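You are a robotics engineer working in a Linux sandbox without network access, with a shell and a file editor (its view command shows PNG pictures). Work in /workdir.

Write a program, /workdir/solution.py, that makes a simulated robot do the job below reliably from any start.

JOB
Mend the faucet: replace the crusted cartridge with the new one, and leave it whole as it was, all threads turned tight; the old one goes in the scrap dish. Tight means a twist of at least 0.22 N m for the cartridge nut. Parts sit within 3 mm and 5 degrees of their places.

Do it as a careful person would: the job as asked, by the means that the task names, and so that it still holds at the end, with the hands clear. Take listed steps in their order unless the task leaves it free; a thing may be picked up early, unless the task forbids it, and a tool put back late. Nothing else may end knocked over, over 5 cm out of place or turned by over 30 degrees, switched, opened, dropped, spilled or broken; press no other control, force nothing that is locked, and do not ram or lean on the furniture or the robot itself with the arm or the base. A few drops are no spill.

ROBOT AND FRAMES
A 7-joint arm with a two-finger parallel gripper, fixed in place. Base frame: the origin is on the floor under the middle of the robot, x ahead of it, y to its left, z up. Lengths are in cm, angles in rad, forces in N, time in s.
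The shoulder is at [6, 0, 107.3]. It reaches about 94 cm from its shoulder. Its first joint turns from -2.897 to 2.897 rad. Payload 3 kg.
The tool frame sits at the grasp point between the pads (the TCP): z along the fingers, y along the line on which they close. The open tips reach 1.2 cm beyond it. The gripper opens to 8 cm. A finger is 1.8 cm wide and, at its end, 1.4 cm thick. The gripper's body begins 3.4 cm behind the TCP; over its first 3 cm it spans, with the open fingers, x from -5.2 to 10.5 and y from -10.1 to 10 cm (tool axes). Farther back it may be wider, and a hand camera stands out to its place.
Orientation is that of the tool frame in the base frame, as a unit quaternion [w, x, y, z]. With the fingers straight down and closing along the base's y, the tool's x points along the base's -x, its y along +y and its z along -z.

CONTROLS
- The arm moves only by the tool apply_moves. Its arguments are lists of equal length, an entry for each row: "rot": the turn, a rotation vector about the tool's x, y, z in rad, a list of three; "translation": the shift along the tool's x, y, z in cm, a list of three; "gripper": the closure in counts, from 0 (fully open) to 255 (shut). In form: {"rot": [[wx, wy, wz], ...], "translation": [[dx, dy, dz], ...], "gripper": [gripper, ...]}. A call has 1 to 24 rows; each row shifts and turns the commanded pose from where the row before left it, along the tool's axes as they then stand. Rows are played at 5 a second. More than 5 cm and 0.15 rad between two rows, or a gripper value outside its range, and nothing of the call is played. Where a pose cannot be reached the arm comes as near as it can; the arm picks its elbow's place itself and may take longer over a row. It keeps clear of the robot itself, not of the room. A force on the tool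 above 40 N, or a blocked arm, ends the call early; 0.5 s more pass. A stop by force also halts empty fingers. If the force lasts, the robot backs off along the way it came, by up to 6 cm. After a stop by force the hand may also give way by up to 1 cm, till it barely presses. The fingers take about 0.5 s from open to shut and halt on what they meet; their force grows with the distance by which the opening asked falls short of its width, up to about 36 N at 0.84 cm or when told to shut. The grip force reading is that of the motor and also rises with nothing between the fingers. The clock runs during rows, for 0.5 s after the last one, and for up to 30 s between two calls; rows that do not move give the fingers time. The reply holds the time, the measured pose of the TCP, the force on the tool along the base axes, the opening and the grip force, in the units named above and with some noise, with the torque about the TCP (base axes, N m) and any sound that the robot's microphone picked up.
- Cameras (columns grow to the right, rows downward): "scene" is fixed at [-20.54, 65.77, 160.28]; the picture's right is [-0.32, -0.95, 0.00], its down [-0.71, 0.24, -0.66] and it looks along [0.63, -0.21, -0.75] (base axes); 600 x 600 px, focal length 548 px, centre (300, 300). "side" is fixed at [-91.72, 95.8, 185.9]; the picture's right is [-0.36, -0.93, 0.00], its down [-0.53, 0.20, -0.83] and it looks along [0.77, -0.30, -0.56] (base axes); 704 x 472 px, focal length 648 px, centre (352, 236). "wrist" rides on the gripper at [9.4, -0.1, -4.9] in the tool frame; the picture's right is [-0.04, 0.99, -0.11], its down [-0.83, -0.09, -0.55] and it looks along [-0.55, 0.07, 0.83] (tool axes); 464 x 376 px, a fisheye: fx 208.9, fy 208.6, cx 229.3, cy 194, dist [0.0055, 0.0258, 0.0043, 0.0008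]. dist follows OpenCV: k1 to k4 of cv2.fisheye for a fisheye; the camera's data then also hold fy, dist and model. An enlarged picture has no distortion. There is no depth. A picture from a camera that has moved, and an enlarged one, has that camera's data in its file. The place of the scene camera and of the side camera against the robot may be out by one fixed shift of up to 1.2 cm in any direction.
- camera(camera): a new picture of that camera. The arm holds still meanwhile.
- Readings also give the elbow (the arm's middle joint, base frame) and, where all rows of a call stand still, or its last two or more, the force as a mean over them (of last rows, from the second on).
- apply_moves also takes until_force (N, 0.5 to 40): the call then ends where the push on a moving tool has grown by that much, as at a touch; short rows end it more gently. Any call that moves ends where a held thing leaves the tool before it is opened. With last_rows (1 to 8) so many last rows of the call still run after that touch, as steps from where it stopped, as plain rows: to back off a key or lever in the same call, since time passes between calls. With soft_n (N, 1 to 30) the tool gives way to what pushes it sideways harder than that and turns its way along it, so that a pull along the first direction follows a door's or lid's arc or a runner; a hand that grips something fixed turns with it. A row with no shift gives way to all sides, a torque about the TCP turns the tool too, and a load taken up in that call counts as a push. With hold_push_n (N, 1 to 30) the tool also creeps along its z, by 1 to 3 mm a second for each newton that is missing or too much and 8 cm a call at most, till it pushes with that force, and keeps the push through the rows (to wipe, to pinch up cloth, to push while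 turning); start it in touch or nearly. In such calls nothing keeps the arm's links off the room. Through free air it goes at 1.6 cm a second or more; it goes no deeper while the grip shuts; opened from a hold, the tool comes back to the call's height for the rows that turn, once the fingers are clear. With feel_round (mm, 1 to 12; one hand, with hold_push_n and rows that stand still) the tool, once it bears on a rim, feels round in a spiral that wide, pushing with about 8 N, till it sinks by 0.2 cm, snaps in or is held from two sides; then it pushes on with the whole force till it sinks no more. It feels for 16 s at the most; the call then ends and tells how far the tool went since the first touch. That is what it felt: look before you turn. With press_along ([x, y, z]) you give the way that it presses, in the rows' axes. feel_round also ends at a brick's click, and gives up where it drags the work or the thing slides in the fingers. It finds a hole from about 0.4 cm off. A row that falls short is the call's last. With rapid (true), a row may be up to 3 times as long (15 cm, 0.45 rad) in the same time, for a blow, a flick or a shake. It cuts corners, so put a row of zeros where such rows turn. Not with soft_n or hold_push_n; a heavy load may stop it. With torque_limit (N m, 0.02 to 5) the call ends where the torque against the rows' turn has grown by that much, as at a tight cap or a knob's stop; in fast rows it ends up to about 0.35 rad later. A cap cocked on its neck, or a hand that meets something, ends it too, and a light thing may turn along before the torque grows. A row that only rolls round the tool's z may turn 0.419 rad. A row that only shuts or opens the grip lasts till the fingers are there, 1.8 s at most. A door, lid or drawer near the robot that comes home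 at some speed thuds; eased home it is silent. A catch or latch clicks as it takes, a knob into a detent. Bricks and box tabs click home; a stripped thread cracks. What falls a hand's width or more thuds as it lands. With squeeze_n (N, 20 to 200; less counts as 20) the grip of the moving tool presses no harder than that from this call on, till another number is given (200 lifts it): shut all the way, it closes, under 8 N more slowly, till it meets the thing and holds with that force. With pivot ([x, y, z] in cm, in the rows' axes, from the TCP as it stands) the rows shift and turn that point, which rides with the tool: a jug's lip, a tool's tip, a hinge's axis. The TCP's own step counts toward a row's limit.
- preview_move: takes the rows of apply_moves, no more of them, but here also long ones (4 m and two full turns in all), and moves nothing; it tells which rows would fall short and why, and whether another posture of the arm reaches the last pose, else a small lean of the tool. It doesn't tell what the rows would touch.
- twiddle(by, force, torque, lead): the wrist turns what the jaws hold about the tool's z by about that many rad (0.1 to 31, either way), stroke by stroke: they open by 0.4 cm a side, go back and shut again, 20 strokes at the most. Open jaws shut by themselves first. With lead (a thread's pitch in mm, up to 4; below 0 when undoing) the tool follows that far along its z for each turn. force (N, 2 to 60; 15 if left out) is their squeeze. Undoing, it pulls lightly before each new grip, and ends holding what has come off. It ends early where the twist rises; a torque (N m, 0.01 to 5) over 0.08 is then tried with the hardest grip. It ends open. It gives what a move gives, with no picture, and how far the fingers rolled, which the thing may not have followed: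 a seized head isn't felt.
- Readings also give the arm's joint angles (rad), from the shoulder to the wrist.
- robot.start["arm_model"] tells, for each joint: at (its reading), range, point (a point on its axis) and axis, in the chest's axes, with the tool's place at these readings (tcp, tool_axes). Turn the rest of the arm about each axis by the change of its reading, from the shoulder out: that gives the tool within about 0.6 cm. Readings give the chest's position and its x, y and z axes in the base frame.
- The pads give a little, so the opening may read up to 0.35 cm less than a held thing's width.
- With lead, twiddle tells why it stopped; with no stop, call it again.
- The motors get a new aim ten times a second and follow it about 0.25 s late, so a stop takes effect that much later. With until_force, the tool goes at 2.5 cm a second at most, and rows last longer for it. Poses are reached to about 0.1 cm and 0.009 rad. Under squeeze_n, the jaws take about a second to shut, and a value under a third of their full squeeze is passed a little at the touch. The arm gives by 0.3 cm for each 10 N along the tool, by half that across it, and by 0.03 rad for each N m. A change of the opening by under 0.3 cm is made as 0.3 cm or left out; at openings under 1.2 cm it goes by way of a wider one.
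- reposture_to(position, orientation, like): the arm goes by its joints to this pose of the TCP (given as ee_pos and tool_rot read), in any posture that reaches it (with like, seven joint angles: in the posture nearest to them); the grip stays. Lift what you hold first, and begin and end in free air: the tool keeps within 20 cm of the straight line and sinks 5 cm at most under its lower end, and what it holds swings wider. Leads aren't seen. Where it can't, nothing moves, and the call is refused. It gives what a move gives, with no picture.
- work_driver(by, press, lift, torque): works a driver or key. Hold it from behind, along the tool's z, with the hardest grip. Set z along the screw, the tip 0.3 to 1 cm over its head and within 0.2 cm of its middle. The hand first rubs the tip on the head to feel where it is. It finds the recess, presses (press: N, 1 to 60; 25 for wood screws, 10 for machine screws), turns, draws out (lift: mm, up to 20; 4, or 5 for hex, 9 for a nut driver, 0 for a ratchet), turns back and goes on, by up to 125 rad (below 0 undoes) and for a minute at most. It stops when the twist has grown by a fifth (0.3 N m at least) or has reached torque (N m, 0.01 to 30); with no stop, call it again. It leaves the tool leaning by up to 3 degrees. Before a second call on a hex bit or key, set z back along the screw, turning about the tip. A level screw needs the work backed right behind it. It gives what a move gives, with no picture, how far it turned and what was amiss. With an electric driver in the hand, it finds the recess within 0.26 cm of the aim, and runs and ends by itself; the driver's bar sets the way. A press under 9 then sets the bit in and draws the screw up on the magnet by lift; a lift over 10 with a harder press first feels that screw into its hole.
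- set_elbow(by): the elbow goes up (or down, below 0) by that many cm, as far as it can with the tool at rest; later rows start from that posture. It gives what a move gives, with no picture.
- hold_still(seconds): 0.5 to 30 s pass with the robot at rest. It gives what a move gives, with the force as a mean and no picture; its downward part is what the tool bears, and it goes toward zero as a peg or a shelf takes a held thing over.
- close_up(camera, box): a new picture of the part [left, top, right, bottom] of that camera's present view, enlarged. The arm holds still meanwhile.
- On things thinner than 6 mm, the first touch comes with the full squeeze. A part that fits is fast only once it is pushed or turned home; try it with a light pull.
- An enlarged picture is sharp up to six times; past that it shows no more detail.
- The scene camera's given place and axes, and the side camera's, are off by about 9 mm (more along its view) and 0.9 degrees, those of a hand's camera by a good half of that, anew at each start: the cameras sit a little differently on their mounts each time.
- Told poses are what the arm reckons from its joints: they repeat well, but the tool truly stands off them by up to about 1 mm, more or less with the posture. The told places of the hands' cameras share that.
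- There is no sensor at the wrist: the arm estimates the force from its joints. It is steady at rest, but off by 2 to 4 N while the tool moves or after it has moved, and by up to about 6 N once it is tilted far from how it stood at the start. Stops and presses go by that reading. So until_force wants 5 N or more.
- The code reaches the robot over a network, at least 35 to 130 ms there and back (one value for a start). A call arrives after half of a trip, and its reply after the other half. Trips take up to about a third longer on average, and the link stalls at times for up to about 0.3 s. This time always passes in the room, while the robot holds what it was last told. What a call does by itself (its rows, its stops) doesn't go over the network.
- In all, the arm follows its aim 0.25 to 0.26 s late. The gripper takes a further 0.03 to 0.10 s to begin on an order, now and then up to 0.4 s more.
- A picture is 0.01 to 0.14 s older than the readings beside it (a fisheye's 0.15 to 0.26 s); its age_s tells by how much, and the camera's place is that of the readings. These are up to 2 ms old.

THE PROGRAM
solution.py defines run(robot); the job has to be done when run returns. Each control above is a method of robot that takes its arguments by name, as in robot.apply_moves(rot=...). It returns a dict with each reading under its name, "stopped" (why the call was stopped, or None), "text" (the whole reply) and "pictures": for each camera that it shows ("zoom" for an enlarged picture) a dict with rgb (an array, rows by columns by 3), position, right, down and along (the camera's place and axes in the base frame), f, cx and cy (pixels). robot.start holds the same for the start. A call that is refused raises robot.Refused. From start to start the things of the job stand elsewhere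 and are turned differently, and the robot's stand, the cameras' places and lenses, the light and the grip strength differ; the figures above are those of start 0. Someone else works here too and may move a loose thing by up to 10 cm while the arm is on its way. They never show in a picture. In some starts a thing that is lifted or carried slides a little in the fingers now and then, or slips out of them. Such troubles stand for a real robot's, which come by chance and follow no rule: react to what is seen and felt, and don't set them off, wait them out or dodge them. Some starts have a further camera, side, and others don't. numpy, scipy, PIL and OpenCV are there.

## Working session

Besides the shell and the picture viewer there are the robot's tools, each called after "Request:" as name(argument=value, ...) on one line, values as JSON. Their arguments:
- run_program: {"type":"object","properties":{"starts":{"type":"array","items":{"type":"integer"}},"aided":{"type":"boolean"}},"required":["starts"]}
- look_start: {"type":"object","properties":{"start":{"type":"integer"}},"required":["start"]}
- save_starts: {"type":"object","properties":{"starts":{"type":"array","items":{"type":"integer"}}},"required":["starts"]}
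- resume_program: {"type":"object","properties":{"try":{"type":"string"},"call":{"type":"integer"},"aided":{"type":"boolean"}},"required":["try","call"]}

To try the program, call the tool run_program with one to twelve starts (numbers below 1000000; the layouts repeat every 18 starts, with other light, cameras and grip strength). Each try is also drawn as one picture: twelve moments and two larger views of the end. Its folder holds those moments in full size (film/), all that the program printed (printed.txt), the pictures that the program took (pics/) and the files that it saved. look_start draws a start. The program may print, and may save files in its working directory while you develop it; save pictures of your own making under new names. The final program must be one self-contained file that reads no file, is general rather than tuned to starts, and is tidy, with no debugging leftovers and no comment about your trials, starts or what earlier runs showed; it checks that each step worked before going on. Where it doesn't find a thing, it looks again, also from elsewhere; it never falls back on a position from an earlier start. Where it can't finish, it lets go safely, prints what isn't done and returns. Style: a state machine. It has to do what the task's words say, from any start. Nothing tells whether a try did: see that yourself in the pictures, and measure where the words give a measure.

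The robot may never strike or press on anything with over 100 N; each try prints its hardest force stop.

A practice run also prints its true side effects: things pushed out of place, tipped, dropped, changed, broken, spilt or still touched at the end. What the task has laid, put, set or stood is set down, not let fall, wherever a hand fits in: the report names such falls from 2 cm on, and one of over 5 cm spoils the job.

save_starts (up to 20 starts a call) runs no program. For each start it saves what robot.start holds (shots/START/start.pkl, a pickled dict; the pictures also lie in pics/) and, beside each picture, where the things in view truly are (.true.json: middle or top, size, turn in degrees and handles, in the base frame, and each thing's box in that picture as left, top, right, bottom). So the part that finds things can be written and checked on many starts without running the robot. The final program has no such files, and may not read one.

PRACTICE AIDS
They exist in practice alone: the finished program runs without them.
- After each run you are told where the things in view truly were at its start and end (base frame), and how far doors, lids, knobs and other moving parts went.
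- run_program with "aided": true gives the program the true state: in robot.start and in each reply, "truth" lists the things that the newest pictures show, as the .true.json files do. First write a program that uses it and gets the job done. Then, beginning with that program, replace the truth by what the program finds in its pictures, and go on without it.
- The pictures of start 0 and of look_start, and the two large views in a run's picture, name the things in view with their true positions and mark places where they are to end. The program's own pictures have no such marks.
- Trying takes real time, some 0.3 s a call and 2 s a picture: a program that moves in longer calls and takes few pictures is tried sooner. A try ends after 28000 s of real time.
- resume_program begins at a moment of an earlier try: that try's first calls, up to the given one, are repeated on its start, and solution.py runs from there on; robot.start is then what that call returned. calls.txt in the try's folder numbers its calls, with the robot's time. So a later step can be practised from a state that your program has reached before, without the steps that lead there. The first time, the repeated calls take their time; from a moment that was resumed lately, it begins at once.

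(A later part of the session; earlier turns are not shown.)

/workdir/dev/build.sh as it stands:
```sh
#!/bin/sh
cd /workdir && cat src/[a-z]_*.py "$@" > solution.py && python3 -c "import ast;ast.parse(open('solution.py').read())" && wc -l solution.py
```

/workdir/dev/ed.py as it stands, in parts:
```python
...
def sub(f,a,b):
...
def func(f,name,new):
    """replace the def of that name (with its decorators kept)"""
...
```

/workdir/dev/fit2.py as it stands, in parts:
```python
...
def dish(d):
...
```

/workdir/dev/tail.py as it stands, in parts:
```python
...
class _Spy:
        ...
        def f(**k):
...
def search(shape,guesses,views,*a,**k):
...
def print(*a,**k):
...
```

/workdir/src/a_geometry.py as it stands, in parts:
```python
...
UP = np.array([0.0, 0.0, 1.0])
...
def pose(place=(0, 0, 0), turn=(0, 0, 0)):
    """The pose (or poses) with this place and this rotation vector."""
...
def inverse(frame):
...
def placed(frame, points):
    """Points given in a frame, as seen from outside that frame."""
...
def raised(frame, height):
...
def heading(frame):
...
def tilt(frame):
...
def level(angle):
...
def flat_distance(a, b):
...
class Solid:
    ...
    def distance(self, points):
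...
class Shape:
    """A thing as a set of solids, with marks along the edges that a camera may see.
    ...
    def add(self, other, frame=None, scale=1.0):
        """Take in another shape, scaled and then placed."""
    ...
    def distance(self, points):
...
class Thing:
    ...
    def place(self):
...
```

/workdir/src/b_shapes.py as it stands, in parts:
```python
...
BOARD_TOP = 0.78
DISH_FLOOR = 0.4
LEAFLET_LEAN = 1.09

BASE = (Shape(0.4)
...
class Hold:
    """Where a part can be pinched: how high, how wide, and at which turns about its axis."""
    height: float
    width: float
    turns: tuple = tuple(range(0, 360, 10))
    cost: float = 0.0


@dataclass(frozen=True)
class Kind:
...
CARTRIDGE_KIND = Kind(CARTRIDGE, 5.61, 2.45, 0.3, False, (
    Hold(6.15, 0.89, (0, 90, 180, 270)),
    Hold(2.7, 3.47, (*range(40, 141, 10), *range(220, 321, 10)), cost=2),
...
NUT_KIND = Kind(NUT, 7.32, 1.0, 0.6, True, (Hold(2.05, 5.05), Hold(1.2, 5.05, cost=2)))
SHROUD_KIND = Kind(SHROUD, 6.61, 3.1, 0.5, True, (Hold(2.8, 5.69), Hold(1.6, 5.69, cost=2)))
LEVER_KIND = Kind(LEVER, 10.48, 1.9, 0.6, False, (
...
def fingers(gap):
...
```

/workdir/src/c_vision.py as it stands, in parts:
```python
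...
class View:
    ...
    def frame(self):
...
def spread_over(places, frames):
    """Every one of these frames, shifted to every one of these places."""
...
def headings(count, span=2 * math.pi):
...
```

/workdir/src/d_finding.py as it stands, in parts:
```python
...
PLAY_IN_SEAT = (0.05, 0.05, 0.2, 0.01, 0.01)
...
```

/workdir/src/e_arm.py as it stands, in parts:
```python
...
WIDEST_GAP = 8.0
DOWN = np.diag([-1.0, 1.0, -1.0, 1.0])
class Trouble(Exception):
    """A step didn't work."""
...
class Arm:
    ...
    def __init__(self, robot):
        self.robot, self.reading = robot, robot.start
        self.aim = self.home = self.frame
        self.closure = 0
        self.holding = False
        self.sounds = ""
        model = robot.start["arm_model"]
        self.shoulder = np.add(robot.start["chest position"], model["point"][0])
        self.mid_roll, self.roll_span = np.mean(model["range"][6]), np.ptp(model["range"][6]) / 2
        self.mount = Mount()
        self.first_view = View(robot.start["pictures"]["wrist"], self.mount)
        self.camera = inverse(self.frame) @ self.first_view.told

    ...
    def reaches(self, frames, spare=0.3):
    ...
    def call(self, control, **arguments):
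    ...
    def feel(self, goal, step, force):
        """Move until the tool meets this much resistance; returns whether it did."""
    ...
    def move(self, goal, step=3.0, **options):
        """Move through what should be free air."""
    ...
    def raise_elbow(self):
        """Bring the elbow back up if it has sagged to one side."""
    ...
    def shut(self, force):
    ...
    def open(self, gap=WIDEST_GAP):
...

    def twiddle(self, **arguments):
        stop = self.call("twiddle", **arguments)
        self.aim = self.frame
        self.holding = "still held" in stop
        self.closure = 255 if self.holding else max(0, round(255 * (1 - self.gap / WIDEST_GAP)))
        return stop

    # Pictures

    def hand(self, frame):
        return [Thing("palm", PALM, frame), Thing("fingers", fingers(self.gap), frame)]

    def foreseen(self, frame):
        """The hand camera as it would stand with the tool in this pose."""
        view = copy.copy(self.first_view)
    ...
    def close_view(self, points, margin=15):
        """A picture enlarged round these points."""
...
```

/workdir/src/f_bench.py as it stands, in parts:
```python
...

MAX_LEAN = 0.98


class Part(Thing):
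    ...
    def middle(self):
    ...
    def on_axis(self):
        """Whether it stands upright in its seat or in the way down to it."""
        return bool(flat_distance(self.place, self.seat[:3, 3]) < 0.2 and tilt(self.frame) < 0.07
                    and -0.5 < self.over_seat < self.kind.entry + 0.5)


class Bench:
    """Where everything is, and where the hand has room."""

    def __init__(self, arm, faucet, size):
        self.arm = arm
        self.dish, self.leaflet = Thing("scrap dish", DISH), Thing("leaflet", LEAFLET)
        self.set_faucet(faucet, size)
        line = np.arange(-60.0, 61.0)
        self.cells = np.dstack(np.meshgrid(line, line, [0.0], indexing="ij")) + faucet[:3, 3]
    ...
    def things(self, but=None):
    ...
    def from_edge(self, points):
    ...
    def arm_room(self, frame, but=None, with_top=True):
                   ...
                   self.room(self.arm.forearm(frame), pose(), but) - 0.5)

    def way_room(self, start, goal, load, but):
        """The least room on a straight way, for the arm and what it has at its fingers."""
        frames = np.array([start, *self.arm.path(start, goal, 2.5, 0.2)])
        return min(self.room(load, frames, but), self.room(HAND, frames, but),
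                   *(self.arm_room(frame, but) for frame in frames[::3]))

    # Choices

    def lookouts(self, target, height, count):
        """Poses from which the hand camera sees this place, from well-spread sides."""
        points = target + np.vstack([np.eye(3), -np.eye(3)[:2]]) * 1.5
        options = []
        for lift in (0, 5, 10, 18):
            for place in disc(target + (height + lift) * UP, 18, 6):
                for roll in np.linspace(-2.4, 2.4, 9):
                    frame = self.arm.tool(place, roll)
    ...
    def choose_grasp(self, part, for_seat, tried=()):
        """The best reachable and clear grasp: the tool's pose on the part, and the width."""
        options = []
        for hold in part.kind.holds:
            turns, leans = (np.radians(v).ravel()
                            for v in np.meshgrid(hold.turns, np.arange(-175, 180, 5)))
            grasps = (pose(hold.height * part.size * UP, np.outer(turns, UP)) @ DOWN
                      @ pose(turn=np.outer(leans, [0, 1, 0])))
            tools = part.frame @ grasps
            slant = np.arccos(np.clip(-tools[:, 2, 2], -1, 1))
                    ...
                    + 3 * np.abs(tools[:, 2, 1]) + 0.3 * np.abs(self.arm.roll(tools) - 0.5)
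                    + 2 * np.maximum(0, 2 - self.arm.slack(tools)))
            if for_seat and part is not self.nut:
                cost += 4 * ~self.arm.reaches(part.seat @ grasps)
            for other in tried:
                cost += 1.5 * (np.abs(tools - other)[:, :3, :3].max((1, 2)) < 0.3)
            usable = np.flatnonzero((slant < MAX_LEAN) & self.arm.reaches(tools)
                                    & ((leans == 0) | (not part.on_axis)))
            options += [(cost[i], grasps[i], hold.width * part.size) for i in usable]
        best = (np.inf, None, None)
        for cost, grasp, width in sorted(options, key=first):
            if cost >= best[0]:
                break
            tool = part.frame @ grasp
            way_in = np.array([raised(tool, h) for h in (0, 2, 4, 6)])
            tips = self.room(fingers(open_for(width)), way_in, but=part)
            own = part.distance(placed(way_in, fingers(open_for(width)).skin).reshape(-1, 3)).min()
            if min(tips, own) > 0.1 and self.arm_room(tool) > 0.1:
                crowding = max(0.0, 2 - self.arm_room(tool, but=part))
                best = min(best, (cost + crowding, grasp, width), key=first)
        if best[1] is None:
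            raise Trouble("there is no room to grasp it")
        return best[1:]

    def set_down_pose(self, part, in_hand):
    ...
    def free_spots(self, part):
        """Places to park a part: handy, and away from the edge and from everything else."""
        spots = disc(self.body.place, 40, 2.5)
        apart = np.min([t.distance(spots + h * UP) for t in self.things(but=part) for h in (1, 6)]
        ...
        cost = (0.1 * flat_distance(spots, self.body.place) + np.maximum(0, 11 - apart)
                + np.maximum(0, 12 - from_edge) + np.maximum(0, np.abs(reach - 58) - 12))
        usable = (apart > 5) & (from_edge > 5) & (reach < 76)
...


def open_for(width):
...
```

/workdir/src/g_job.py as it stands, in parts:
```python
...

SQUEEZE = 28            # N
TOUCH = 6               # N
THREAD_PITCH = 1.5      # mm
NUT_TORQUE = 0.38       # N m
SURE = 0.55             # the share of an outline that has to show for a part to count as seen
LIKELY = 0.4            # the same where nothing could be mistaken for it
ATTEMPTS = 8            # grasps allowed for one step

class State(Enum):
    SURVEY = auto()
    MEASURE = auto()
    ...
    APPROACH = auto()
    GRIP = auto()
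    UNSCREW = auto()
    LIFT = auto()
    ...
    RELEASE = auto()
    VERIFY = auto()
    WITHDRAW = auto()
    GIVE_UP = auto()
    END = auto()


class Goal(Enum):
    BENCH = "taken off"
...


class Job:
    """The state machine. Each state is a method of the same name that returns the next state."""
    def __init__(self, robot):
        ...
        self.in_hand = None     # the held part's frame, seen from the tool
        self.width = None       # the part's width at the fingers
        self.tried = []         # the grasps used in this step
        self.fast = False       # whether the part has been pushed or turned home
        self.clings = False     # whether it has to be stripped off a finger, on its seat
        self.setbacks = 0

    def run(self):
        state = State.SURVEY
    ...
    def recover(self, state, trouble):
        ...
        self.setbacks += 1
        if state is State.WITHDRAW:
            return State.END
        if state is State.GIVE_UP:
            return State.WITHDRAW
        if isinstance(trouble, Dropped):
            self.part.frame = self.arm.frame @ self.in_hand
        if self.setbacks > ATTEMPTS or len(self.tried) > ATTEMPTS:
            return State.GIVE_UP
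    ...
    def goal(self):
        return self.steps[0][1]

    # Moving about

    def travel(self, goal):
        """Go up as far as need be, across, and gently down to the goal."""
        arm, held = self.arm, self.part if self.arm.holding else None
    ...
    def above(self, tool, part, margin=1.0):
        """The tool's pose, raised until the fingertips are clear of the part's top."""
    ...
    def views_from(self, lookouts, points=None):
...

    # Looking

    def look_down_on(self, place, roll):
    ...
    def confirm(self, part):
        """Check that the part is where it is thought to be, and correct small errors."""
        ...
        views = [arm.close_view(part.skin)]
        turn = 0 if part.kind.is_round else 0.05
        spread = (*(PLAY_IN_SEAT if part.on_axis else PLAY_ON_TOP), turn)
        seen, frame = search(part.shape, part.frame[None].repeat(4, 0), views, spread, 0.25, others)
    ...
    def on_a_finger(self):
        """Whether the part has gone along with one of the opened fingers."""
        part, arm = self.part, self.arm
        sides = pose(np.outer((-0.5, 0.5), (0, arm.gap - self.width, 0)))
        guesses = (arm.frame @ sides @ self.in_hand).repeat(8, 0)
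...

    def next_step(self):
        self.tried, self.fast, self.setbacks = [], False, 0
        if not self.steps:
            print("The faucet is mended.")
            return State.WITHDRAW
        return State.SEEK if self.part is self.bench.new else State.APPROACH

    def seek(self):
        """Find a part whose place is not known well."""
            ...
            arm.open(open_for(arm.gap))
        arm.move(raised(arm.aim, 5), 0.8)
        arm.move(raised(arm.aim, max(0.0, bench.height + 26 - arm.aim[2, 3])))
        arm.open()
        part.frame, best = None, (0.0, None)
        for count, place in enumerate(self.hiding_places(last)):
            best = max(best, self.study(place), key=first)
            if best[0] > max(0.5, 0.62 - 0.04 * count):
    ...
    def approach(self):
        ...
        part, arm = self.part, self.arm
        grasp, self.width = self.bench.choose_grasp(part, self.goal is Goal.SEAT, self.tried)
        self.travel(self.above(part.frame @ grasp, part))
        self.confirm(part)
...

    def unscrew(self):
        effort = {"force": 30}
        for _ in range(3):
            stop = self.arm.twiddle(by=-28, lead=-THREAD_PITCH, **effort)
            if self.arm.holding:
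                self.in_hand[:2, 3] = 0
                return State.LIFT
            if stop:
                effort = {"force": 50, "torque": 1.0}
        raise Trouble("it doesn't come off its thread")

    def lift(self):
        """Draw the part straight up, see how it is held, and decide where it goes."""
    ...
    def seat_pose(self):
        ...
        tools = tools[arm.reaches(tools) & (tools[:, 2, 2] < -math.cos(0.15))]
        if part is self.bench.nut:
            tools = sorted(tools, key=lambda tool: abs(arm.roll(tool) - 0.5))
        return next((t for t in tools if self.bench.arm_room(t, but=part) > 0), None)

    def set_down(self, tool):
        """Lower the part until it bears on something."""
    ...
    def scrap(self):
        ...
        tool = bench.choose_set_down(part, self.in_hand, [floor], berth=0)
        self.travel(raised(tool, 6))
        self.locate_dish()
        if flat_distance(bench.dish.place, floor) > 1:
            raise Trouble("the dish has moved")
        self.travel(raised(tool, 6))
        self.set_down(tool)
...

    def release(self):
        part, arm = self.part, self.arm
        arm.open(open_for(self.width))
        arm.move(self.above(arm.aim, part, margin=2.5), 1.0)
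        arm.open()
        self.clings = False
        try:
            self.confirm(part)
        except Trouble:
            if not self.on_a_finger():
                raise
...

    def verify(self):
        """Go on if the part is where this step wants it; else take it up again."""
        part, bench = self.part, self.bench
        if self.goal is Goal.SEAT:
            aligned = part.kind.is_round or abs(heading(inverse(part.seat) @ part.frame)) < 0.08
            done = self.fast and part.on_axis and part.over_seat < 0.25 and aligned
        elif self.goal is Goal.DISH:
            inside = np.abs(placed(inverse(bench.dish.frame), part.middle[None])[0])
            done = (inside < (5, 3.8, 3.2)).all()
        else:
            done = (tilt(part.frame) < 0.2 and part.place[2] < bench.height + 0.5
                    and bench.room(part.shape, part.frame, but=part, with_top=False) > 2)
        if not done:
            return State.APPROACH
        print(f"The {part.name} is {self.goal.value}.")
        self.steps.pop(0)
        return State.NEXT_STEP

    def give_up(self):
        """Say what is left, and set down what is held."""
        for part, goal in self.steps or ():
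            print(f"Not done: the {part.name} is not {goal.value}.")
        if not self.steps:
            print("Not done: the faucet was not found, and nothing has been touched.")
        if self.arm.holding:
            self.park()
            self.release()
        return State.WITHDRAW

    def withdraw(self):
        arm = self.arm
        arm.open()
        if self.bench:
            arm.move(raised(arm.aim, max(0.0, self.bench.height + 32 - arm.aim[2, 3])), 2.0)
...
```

```bash
cd /workdir && python3 - <<'E'
exec(open('/workdir/dev/ed.py').read())
# holds
sub('b','''    cost: float = 0.0

''','''    cost: float = 0.0
    flats: bool = False     # whether the pads close on flat faces, which fixes the part's turn

''')
sub('b','Hold(6.15, 0.89, (0, 90, 180, 270)),','Hold(6.15, 0.89, (0, 90, 180, 270), flats=True),')
sub('b','Hold(2.8, 5.69)','Hold(3.3, 5.69)')
sub('f','''the tool's pose on the part, and the width."""''','''the tool's pose on the part, and the hold."""''')
sub('f','(cost[i], grasps[i], hold.width * part.size) for i in usable','(cost[i], grasps[i], hold) for i in usable')
sub('f','''        for cost, grasp, width in sorted(options, key=first):
            if cost >= best[0]:
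                break
            tool = part.frame @ grasp
            way_in = np.array([raised(tool, h) for h in (0, 2, 4, 6)])
            tips = self.room(fingers(open_for(width)), way_in, but=part)
            own = part.distance(placed(way_in, fingers(open_for(width)).skin).reshape(-1, 3)).min()
            if min(tips, own) > 0.1 and self.arm_room(tool) > 0.1:
                crowding = max(0.0, 2 - self.arm_room(tool, but=part))
                best = min(best, (cost + crowding, grasp, width), key=first)
        if best[1] is None:
            raise Trouble("there is no room to grasp it")
        return best[1:]
''','''        for cost, grasp, hold in sorted(options, key=first):
            if cost >= best[0]:
                break
            tool = part.frame @ grasp
            if self.fits_round(part, tool, open_for(hold.width * part.size)):
                crowding = max(0.0, 2 - self.arm_room(tool, but=part))
                best = min(best, (cost + crowding, grasp, hold), key=first)
        return best[1:]

    def choose_drag(self, part):
        """For a part that can't be grasped well: where to catch it, and where to drag it."""
        arm = self.arm
        turns = [DOWN @ pose(turn=(0, lean, 0)) for lean in np.linspace(-0.4, MAX_LEAN, 8)]
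        tools = spread_over(part.middle + np.outer((0, 0.5, 1), UP),
                            (headings(36)[:, None] @ turns).reshape(-1, 4, 4))
        tools = sorted(tools[arm.reaches(tools)], key=part.width_in)
        tool = next((t for t in tools if self.fits_round(part, t, WIDEST_GAP)), None)
        if tool is None:
            raise Trouble("there is no room to grasp it")
        load = Shape(1.0).add(fingers(WIDEST_GAP)).add(part.shape, inverse(tool) @ part.frame)
        options = []
        for angle in np.arange(12) * math.pi / 6:
            way = pose(np.outer((2, 4, 6, 8), level(angle))) @ tool
            room = min(self.room(load, way, part, with_top=False),
                       *(self.arm_room(frame, part, with_top=False) for frame in way))
            if room > 0.1 and arm.reaches(way).all() and self.from_edge(way[-1:, :3, 3])[0] > 5:
                reach = flat_distance(way[-1, :3, 3], arm.shoulder)
                options.append((max(abs(reach - HANDY_REACH), 12) - 3 * min(room, 3), way[-1]))
        if not options:
            raise Trouble("there is no room to move it")
        return tool, min(options, key=first)[1]
''')
sub('f','''    # Choices
''','''    def fits_round(self, part, tool, gap):
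        """Whether the hand, this far open, can come down to this pose round the part."""
        way_in = raised(tool, np.arange(0.0, 7, 2)[:, None])
        tips = placed(way_in, fingers(gap).skin).reshape(-1, 3)
        return (part.distance(tips).min() > 0.1 and self.room(fingers(gap), way_in, part) > 0.1
                and self.arm_room(tool) > 0.1)

    # Choices
''')
sub('f','MAX_LEAN = 0.98\n','MAX_LEAN = 0.98        # of the tool, from straight down\nHANDY_REACH = 58       # level distance from the shoulder at which the arm works best\n')
sub('f','np.abs(reach - 58)','np.abs(reach - HANDY_REACH)')
sub('f','''                    and -0.5 < self.over_seat < self.kind.entry + 0.5)
''','''                    and -0.5 < self.over_seat < self.kind.entry + 0.5)

    @property
    def askew(self):
        """How far it is turned from the way that it should point in its seat."""
        return 0.0 if self.kind.is_round else abs(heading(inverse(self.seat) @ self.frame))

    def width_in(self, tool):
        """How wide it is along the line on which the fingers close."""
        return np.ptp(self.skin @ tool[:3, 1])
''')
# job
sub('g','''    GRIP = auto()
''','''    DRAG = auto()
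    GRIP = auto()
''')
sub('g','''    VERIFY = auto()
''','''    VERIFY = auto()
    CHECK_STEM = auto()
''')
sub('g','''        self.width = None       # the part's width at the fingers
''','''        self.hold = None        # where on the part the fingers close
''')
sub('g','''        self.fast = False       # whether the part has been pushed or turned home
''','''        self.home = False       # whether the hand has set, pushed or turned the part home
''')
sub('g','''        self.setbacks = 0

    def run''','''        self.setbacks = 0       # in this step
        self.refits = 0         # how often the new cartridge had to be fitted again

    def run''')
sub('g','''        return self.steps[0][1]
''','''        return self.steps[0][1]

    @property
    def width(self):
        return self.hold.width * self.part.size
''')
sub('g','''        turn = 0 if part.kind.is_round else 0.05
        guesses''','''        turn = 0 if part.kind.is_round or self.hold.flats else 0.05
        guesses''')
sub('g','''    # Looking
''','''    def pinch(self):
        """Close the fingers on the part, and check by their gap that they have it."""
        arm = self.arm
        arm.open(self.width + 0.45)
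        arm.shut(SQUEEZE + 2 * min(len(self.tried) - 1, 3))
        if abs(arm.gap - self.width) > 0.55:
            raise Trouble("the fingers didn't close on it")
        arm.holding = True

    # Looking
''')
func('g','next_step','''
    def next_step(self):
        self.in_hand, self.tried, self.home, self.setbacks = None, [], False, 0
        if not self.steps:
            print("The faucet is mended.")
            return State.WITHDRAW
        return State.SEEK if self.part is self.bench.new and not self.refits else State.APPROACH
''')
sub('g','''        arm.move(raised(arm.aim, 5), 0.8)
        arm.move(raised''','''        arm.move(raised(arm.aim, 5), 0.8)
        if self.in_hand is not None and arm.gap > 0.3 and self.on_a_finger():
            self.pinch()
            self.clings = True
            return State.LIFT
        arm.move(raised''')
sub('g','''        grasp, self.width = self.bench.choose_grasp(part, self.goal is Goal.SEAT, self.tried)
''','''        self.in_hand, self.home = None, False
        grasp, self.hold = self.bench.choose_grasp(part, self.goal is Goal.SEAT, self.tried)
        if grasp is None:
            return State.DRAG
''')
func('g','grip','''
    def drag(self):
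        """Catch the part any way and slide it out to where it can be grasped."""
        part, arm = self.part, self.arm
        start, end = self.bench.choose_drag(part)
        self.tried.append(start)
        self.travel(self.above(start, part))
        arm.move(start, 0.4, until_force=8)
        arm.shut(LIGHT_SQUEEZE)
        arm.feel(raised(end, 0.3), 0.5, 10)
        part.frame = arm.frame @ inverse(start) @ part.frame
        return State.SEEK

    def grip(self):
        part, arm = self.part, self.arm
        self.tried.append(arm.frame)
        self.clings = False
        self.pinch()
        self.in_hand = inverse(arm.frame) @ part.frame
        return State.UNSCREW if part is self.bench.nut and part.on_axis else State.LIFT
''')
sub('g','''        self.in_hand, self.home = None, False
''','''        if len(self.tried) >= ATTEMPTS:
            return State.GIVE_UP
        self.in_hand, self.home = None, False
''')
sub('g','if self.setbacks > ATTEMPTS or len(self.tried) > ATTEMPTS:','if self.setbacks > ATTEMPTS:')
sub('g','''SQUEEZE = 28            # N
''','''SQUEEZE = 28            # N
LIGHT_SQUEEZE = 20      # N
''')
sub('g','ATTEMPTS = 8            # grasps allowed for one step','ATTEMPTS = 10           # grasps, and setbacks, allowed for one step')
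func('g','unscrew','''
    def unscrew(self):
        arm, effort = self.arm, {"force": 30}
        for _ in range(3):
            stop = arm.twiddle(by=-28, lead=-THREAD_PITCH, **effort)
            if arm.holding:
                self.in_hand[:2, 3] = 0
                return State.LIFT
            if stop:
                effort = {"force": 50, "torque": 1.0}
        raise Trouble("it doesn't come off its thread")
''')
func('e','twiddle','''
    def twiddle(self, **arguments):
        """Turn what is between the fingers, stroke by stroke; returns why that ended early."""
        if not self.holding:
            self.raise_elbow()
        axis = self.frame[:3, 3]
        stop = self.call("twiddle", **arguments)
        self.aim = self.frame
        self.holding = "still held" in stop
        self.closure = 255 if self.holding else max(0, round(255 * (1 - self.gap / WIDEST_GAP)))
        if not self.holding and flat_distance(self.frame[:3, 3], axis) > 0.6:
            raise Trouble("the hand has wandered off the thread's axis")
        return stop
''')
sub('g','''        return next((t for t in tools if self.bench.arm_room(t, but=part) > 0), None)
''','''        return next((tool for tool in tools if bench.arm_room(tool, but=part) > 0
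                     and bench.room(fingers(arm.gap), tool, but=part) > 0), None)
''')
sub('g','''        part, arm = self.part, self.arm
        tools = part.seat''','''        part, arm, bench = self.part, self.arm, self.bench
        tools = part.seat''')
sub('g','''        if part is self.bench.nut:
            tools = sorted''','''        if part is bench.nut:
            tools = sorted''')
sub('g','''        self.travel(raised(tool, 6))
        self.set_down(tool)
        return State.RELEASE
''','''        self.travel(raised(tool, 6))
        self.set_down(tool)
        self.home = True
        return State.RELEASE
''')
func('g','release','''
    def release(self):
        part, arm = self.part, self.arm
        self.clings = False
        arm.open(open_for(self.width))
        arm.move(self.above(arm.aim, part, margin=2.5), 1.0)
        arm.open()
        self.confirm(part)
        return State.VERIFY if tilt(part.frame) < 0.1 else State.SEEK
''')
func('g','verify','''
    def verify(self):
        """Go on if the part is where this step wants it; else take it up again."""
        part, bench = self.part, self.bench
        if self.goal is Goal.SEAT:
            done = self.home and part.on_axis and part.over_seat < 0.25 and part.askew < ASKEW
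        elif self.goal is Goal.DISH:
            offset = np.abs(placed(inverse(bench.dish.frame), part.middle[None])[0])
            done = (offset < DISH_ROOM).all() and (self.home or self.setbacks > 2)
        else:
            done = (tilt(part.frame) < 0.2 and part.place[2] < bench.height + 0.5
                    and bench.room(part.shape, part.frame, but=part, with_top=False) > 2)
        if not done:
            return State.APPROACH
        print(f"The {part.name} is {self.goal.value}.")
        clamped = self.steps.pop(0) == (bench.nut, Goal.SEAT)
        return State.CHECK_STEM if clamped else State.NEXT_STEP

    def check_stem(self):
        """The nut may have dragged the cartridge round. If so, both are fitted again."""
        bench, new = self.bench, self.bench.new
        stem = raised(new.seat, new.kind.holds[0].height * new.size)[:3, 3]
        views = [self.arm.close_view(new.skin)]
        views += self.views_from(bench.lookouts(stem, 6, 2), new.skin)
        guesses = new.seat @ pose(turn=np.outer(np.linspace(-0.16, 0.16, 9), UP))
        seen, new.frame = search(new.shape, guesses, views, (*PLAY_IN_SEAT, 0.3), 0.08,
                                 bench.things(but=new), final=0.025)
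        if seen > SURE and new.askew > ASKEW and self.refits < 2:
            print("The new cartridge has turned under the nut.")
            self.refits += 1
            self.steps[:0] = [(bench.nut, Goal.BENCH), (new, Goal.SEAT), (bench.nut, Goal.SEAT)]
        return State.NEXT_STEP
''')
sub('g','''SURE = 0.55 ''','''ASKEW = 0.06            # rad by which a fitted part may be turned
SURE = 0.55 ''')
sub('b','DISH_FLOOR = 0.4\n',"DISH_FLOOR = 0.4\nDISH_ROOM = (5.0, 3.8, 3.2)     # how far from the dish's origin a thing in it has its middle\n")
p='/workdir/src/g_job.py'; s=open(p).read().replace('self.fast','self.home'); open(p,'w').write(s)
E
grep -n "\.home" src/*.py | head -30; dev/build.sh dev/tail.py
```

```text
src/e_arm.py:21:        self.aim = self.home = self.frame
src/g_job.py:54:        self.home = False       # whether the hand has set, pushed or turned the part home
src/g_job.py:244:        arm.move(raised(arm.aim, max(0.0, arm.home[2, 3] - arm.aim[2, 3])))
src/g_job.py:245:        arm.move(arm.home)
src/g_job.py:304:        self.in_hand, self.tried, self.home, self.setbacks = None, [], False, 0
src/g_job.py:337:        self.in_hand, self.home = None, False
src/g_job.py:446:        self.home = True
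src/g_job.py:477:            self.home = bottomed if part is self.bench.new else "snap" in arm.sounds
src/g_job.py:478:            if self.home:
src/g_job.py:490:        self.home = "rose to the torque" in stop and turned > 2 * math.pi
src/g_job.py:506:            done = self.home and part.on_axis and part.over_seat < 0.25 and part.askew < ASKEW
src/g_job.py:509:            done = (offset < DISH_ROOM).all() and (self.home or self.setbacks > 2)
1835 solution.py
```

```bash
cd /workdir && python3 - <<'E'
exec(open('/workdir/dev/ed.py').read())
p='/workdir/src/g_job.py'; s=open(p).read().replace('self.home','self.secured'); open(p,'w').write(s)
sub('g','self.secured = False       # whether','self.secured = False    # whether')
sub('g','''            self.clings = True
            return State.LIFT
''','''            self.clings = True
            raise Trouble("it clings to a finger")
''')
sub('g','''        if state is State.WITHDRAW:
            return State.END
        if state is State.GIVE_UP:
            return State.WITHDRAW
''','''        if state in NOT_REPEATED:
            return NOT_REPEATED[state]
''')
sub('g','''class Goal(Enum):''','''# What follows on the states that are not tried again after a setback.
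NOT_REPEATED = {State.CHECK_STEM: State.NEXT_STEP, State.GIVE_UP: State.WITHDRAW,
                State.WITHDRAW: State.END}


class Goal(Enum):''')
sub('g','ATTEMPTS = 10 ','ATTEMPTS = 12 ')
E
cat > dev/mkresume.py <<'E'
# usage: mkresume.py RUN FIT_INDEX NSTEPS STATE > dev/x1.py
import pickle,sys
R=pickle.load(open(f'/workdir/runs/{sys.argv[1]}/rec.pkl','rb')); f=[r for r in R if r[0]=='fit'][int(sys.argv[2])]
F={k:v.tolist() for k,v in f[5].items()}; F[f[2]]=f[4][1].tolist()
print(f'''
_F={F}
def _survey(j):
    b=j.bench=Bench(j.arm,np.array(_F['faucet body']),{f[6]}); j.arm.mount.error=np.array({f[7].tolist()}); b.inland[:]=20
    for t in (b.lever,b.shroud,b.nut,b.old,b.new,b.dish,b.leaflet): t.frame=np.array(_F[t.name])
    c=[b.lever,b.shroud,b.nut]
    j.steps=([(p,Goal.BENCH) for p in c]+[(b.old,Goal.DISH)]+[(p,Goal.SEAT) for p in [b.new,*c[::-1]]])[-{sys.argv[3]}:]
    return State.{sys.argv[4]}
Job.survey=_survey
_run=run
def run(robot):
    robot.start['pictures']=robot.camera(camera='wrist')['pictures']; _run(robot)
''')
E
python3 dev/mkresume.py 036_start104 -1 4 SEEK > dev/x1.py; dev/build.sh dev/tail.py dev/x1.py; grep -v "^      " runs/036_start104/log.txt | grep -A8 "Dropped" | cut -c1-120
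```

```text
1851 solution.py
  !! Dropped('it slipped out of the fingers')
SEEK n=174 new cartridge (52.77,67.43,82.24) y-88.6 t11.2 
    search<best pic37 b=0.12 (60.16,68.33,74.04) y71.2 t0.1 n=2712 1.3s 
    search<best pic37 b=0.67 (58.28,68.54,75.92) y83.0 t90.3 n=2712 1.1s 
    search<best pic37 b=0.12 (60.12,66.87,80.89) y170.5 t179.6 n=2712 1.1s 
    search<best pic37 b=0.62 (58.28,68.53,75.92) y-96.7 t90.0 n=2712 1.2s 
    search<best pic37 b=0.77 (58.28,68.52,75.91) y83.7 t90.0 n=64 1.0s 
    search<best pic37 b=0.78 (58.28,68.56,75.86) y-95.9 t89.3 n=15000 2.1s 
VERIFY n=203 new cartridge (58.28,68.52,75.92) y83.7 t90.1 
```

Request:
resume_program(try="036_start104", call=174, aided=true)

```text
start 104: the program ran to its end; ended at 995 s after 300 calls; force stops 0; side effects: none; picture: runs/043_start104/film.png
truly, at the start (base frame, cm): new cartridge middle [59.1, 72.5, 77.4], turned -70.0 degrees; faucet shroud middle [58.1, 33.6, 82.2], turned -82.0 degrees; faucet lever middle [58.6, 30.0, 85.6], turned -82.0 degrees; faucet scrap top [57.1, 7.2, 74.4], turned -106.0 degrees
truly, at the end (base frame, cm): new cartridge middle [58.0, 33.5, 82.8], turned -82.0 degrees; faucet shroud middle [58.1, 33.6, 82.2], turned -82.0 degrees; faucet lever middle [58.6, 30.0, 85.6], turned -82.0 degrees; crusted cartridge middle [57.2, 7.2, 77.7], turned -30.0 degrees; faucet scrap top [57.1, 7.2, 74.4], turned -106.0 degrees; leaflet middle [85.5, 45.3, 87.6], turned -69.0 degrees; scrap dish middle [57.1, 7.2, 75.5], turned -106.0 degrees
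park (new cartridge): it met nothing to stand on
release (new cartridge): it is not where it was
The faucet is mended.
calls 299 pics 51 real 386
```

```bash
cd /workdir && awk '/^DRAG/{f=1} /^PRESS/{exit} f' runs/043_start104/log.txt | awk 'NR<14 || !/^      /' | grep -v "b=0.[0-5]" | sed -e 's/j7=.*cy=[-0-9.]*//' | cut -c1-150 | head -50
```

```text
DRAG n=15 new cartridge (58.27,68.51,75.90) y83.7 t90.1 TRUE (61.50,68.00,73.4) y-96.0 t90
      16 apply_m t=424.0 n=24  p=[58.11, 67.31, 87.13] F=[-0.5, -1.7, -2.0] gap=8.0    
      17 apply_m t=425.7 n=5  p=[60.09, 68.38, 87.09] F=[0.3, -2.0, -1.4] gap=8.0    
      18 apply_m t=429.2 n=12 {'until_force': 10} p=[60.16, 68.25, 80.07] F=[0.8, -1.5, -0.5] gap=8.0    
      19 apply_m t=432.1 n=11 {'until_force': 8} p=[60.15, 68.27, 75.98] F=[1.5, -1.9, 2.5] gap=8.0    
      20 apply_m t=435.3 n=3 {'squeeze_n': 20} p=[60.18, 68.26, 75.97] F=[0.0, 0.2, 1.3] gap=3.29    
      21 apply_m t=439.3 n=17 {'until_force': 10} p=[53.28, 64.27, 76.27] F=[0.5, -2.2, -1.3] gap=3.29    
SEEK n=21 new cartridge (51.45,64.47,76.28) y83.4 t90.3 TRUE (54.50,64.30,73.6) y-80.0 t90
      22 apply_m t=440.6 n=2  p=[53.23, 64.29, 76.27] F=[0.9, -1.7, -1.1] gap=5.68    
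      23 apply_m t=442.6 n=7  p=[53.2, 64.26, 81.22] F=[1.4, -2.3, -2.1] gap=5.68    
      24 apply_m t=444.7 n=7  p=[53.21, 64.14, 100.02] F=[0.4, -0.3, -1.6] gap=5.68    
      25 apply_m t=445.9 n=2  p=[53.27, 64.2, 100.13] F=[0.4, -0.5, -1.9] gap=7.98    
      26 apply_m t=449.1 n=12  p=[53.38, 58.18, 100.15] F=[1.3, -0.6, -1.4] gap=7.98    
    search<best pic6 b=0.67 (51.26,63.97,75.90) y98.6 t89.9 n=2712 1.0s TRUE (54.40,64.30,73.4) y-80.0 t90
    search<best pic6 b=0.60 (51.27,63.96,75.91) y-80.8 t90.1 n=2712 1.0s TRUE (54.40,64.30,73.4) y-80.0 t90
VERIFY n=38 new cartridge (51.26,63.94,75.91) y99.5 t90.1 TRUE (54.40,64.30,73.4) y-80.0 t90
APPROACH n=38 new cartridge (51.26,63.94,75.91) y99.5 t90.1 TRUE (54.40,64.30,73.4) y-80.0 t90
    search<confirm pic7 b=0.78 (51.28,63.90,75.91) y99.8 t90.1 n=4 0.2s TRUE (54.40,64.30,73.4) y-80.0 t90
    search<confirm pic8 b=0.78 (51.32,63.89,75.91) y99.7 t90.1 n=4 0.2s TRUE (54.40,64.30,73.4) y-80.0 t90
GRIP n=49 new cartridge (51.32,63.89,75.91) y99.7 t90.1 TRUE (54.40,64.30,73.4) y-80.0 t90
LIFT n=51 new cartridge (51.32,63.89,75.91) y99.7 t90.1 TRUE (54.40,64.30,73.3) y-80.0 t90
    search<inspect_grip pic9 b=0.73 (51.44,63.91,77.79) y100.0 t90.3 n=4 0.1s TRUE (54.50,64.30,75.2) y-80.0 t90
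    search<inspect_grip pic9 b=0.92 (51.30,63.92,77.61) y100.5 t89.2 n=16 0.1s TRUE (54.50,64.30,75.2) y-80.0 t90
PARK n=54 new cartridge (51.30,63.92,77.61) y100.5 t89.2 TRUE (54.50,64.30,75.2) y-80.0 t90
  !! Trouble('it met nothing to stand on')
LIFT n=61 new cartridge (30.16,42.15,83.10) y68.6 t37.6 TRUE (30.90,40.50,72.6) y-111.0 t38
    search<inspect_grip pic11 b=0.87 (30.02,42.24,77.11) y68.5 t37.5 n=4 0.1s TRUE (30.90,40.50,75.6) y-111.0 t38
    search<inspect_grip pic11 b=0.88 (30.01,42.24,77.13) y68.4 t37.7 n=16 0.1s TRUE (30.90,40.50,75.6) y-111.0 t38
PARK n=64 new cartridge (30.02,42.24,77.11) y68.5 t37.5 TRUE (30.90,40.50,75.6) y-111.0 t38
RELEASE n=72 new cartridge (32.60,57.28,75.09) y68.0 t38.2 TRUE (33.50,55.50,73.5) y-112.0 t39
  !! Trouble('it is not where it was')
SEEK n=77 new cartridge (32.60,57.28,75.09) y68.0 t38.2 TRUE (34.30,53.10,73.4) y-152.0 t90
    search<best pic20 b=0.64 (32.91,56.09,75.81) y28.9 t90.4 n=2712 1.0s TRUE (34.30,53.10,73.4) y-152.0 t90
    search<best pic20 b=0.76 (32.93,56.10,75.77) y-151.2 t89.5 n=64 0.8s TRUE (34.30,53.10,73.4) y-152.0 t90
    search<best pic20 b=0.76 (32.93,56.10,75.77) y-151.2 t89.5 n=15000 1.7s TRUE (34.30,53.10,73.4) y-152.0 t90
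VERIFY n=108 new cartridge (32.94,56.11,75.83) y-152.5 t90.3 TRUE (34.30,53.10,73.4) y-152.0 t90
APPROACH n=108 new cartridge (32.94,56.11,75.83) y-152.5 t90.3 TRUE (34.30,53.10,73.4) y-152.0 t90
    search<confirm pic21 b=0.89 (32.86,56.18,75.83) y-152.4 t90.3 n=4 0.2s TRUE (34.30,53.10,73.4) y-152.0 t90
    search<confirm pic22 b=0.91 (32.88,56.07,75.83) y-152.2 t90.3 n=4 0.2s TRUE (34.30,53.10,73.4) y-152.0 t90
GRIP n=118 new cartridge (32.88,56.07,75.83) y-152.2 t90.3 TRUE (34.30,53.10,73.4) y-152.0 t90
LIFT n=120 new cartridge (32.88,56.07,75.83) y-152.2 t90.3 TRUE (34.20,53.10,73.4) y-152.0 t90
    search<inspect_grip pic23 b=0.75 (32.86,56.01,77.87) y-151.9 t90.2 n=4 0.1s TRUE (34.30,53.10,75.4) y-152.0 t90
    search<inspect_grip pic23 b=0.79 (32.82,56.06,77.82) y-151.0 t89.8 n=16 0.1s TRUE (34.30,53.10,75.4) y-152.0 t90
PARK n=123 new cartridge (32.86,56.01,77.87) y-151.9 t90.2 TRUE (34.30,53.10,75.4) y-152.0 t90
RELEASE n=130 new cartridge (43.10,26.61,74.47) y-110.7 t13.4 TRUE (43.10,25.90,73.9) y-113.0 t13
SEEK n=135 new cartridge (43.03,27.78,74.47) y-109.9 t13.4 TRUE (43.00,27.00,74.1) y-103.0 t0
    search<best pic32 b=0.84 (43.24,27.01,74.13) y-103.7 t0.2 n=2712 1.2s TRUE (43.00,27.00,74.1) y-103.0 t0
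VERIFY n=166 new cartridge (43.24,27.01,74.13) y-103.5 t0.2 TRUE (43.00,27.00,74.1) y-103.0 t0
APPROACH n=166 new cartridge (43.24,27.01,74.13) y-103.5 t0.2 TRUE (43.00,27.00,74.1) y-103.0 t0
    search<confirm pic33 b=0.84 (43.22,27.03,74.13) y-103.6 t0.2 n=4 0.2s TRUE (43.00,27.00,74.1) y-103.0 t0
```

```bash
cd /workdir && dev/build.sh dev/tail.py
```

```text
1838 solution.py
```

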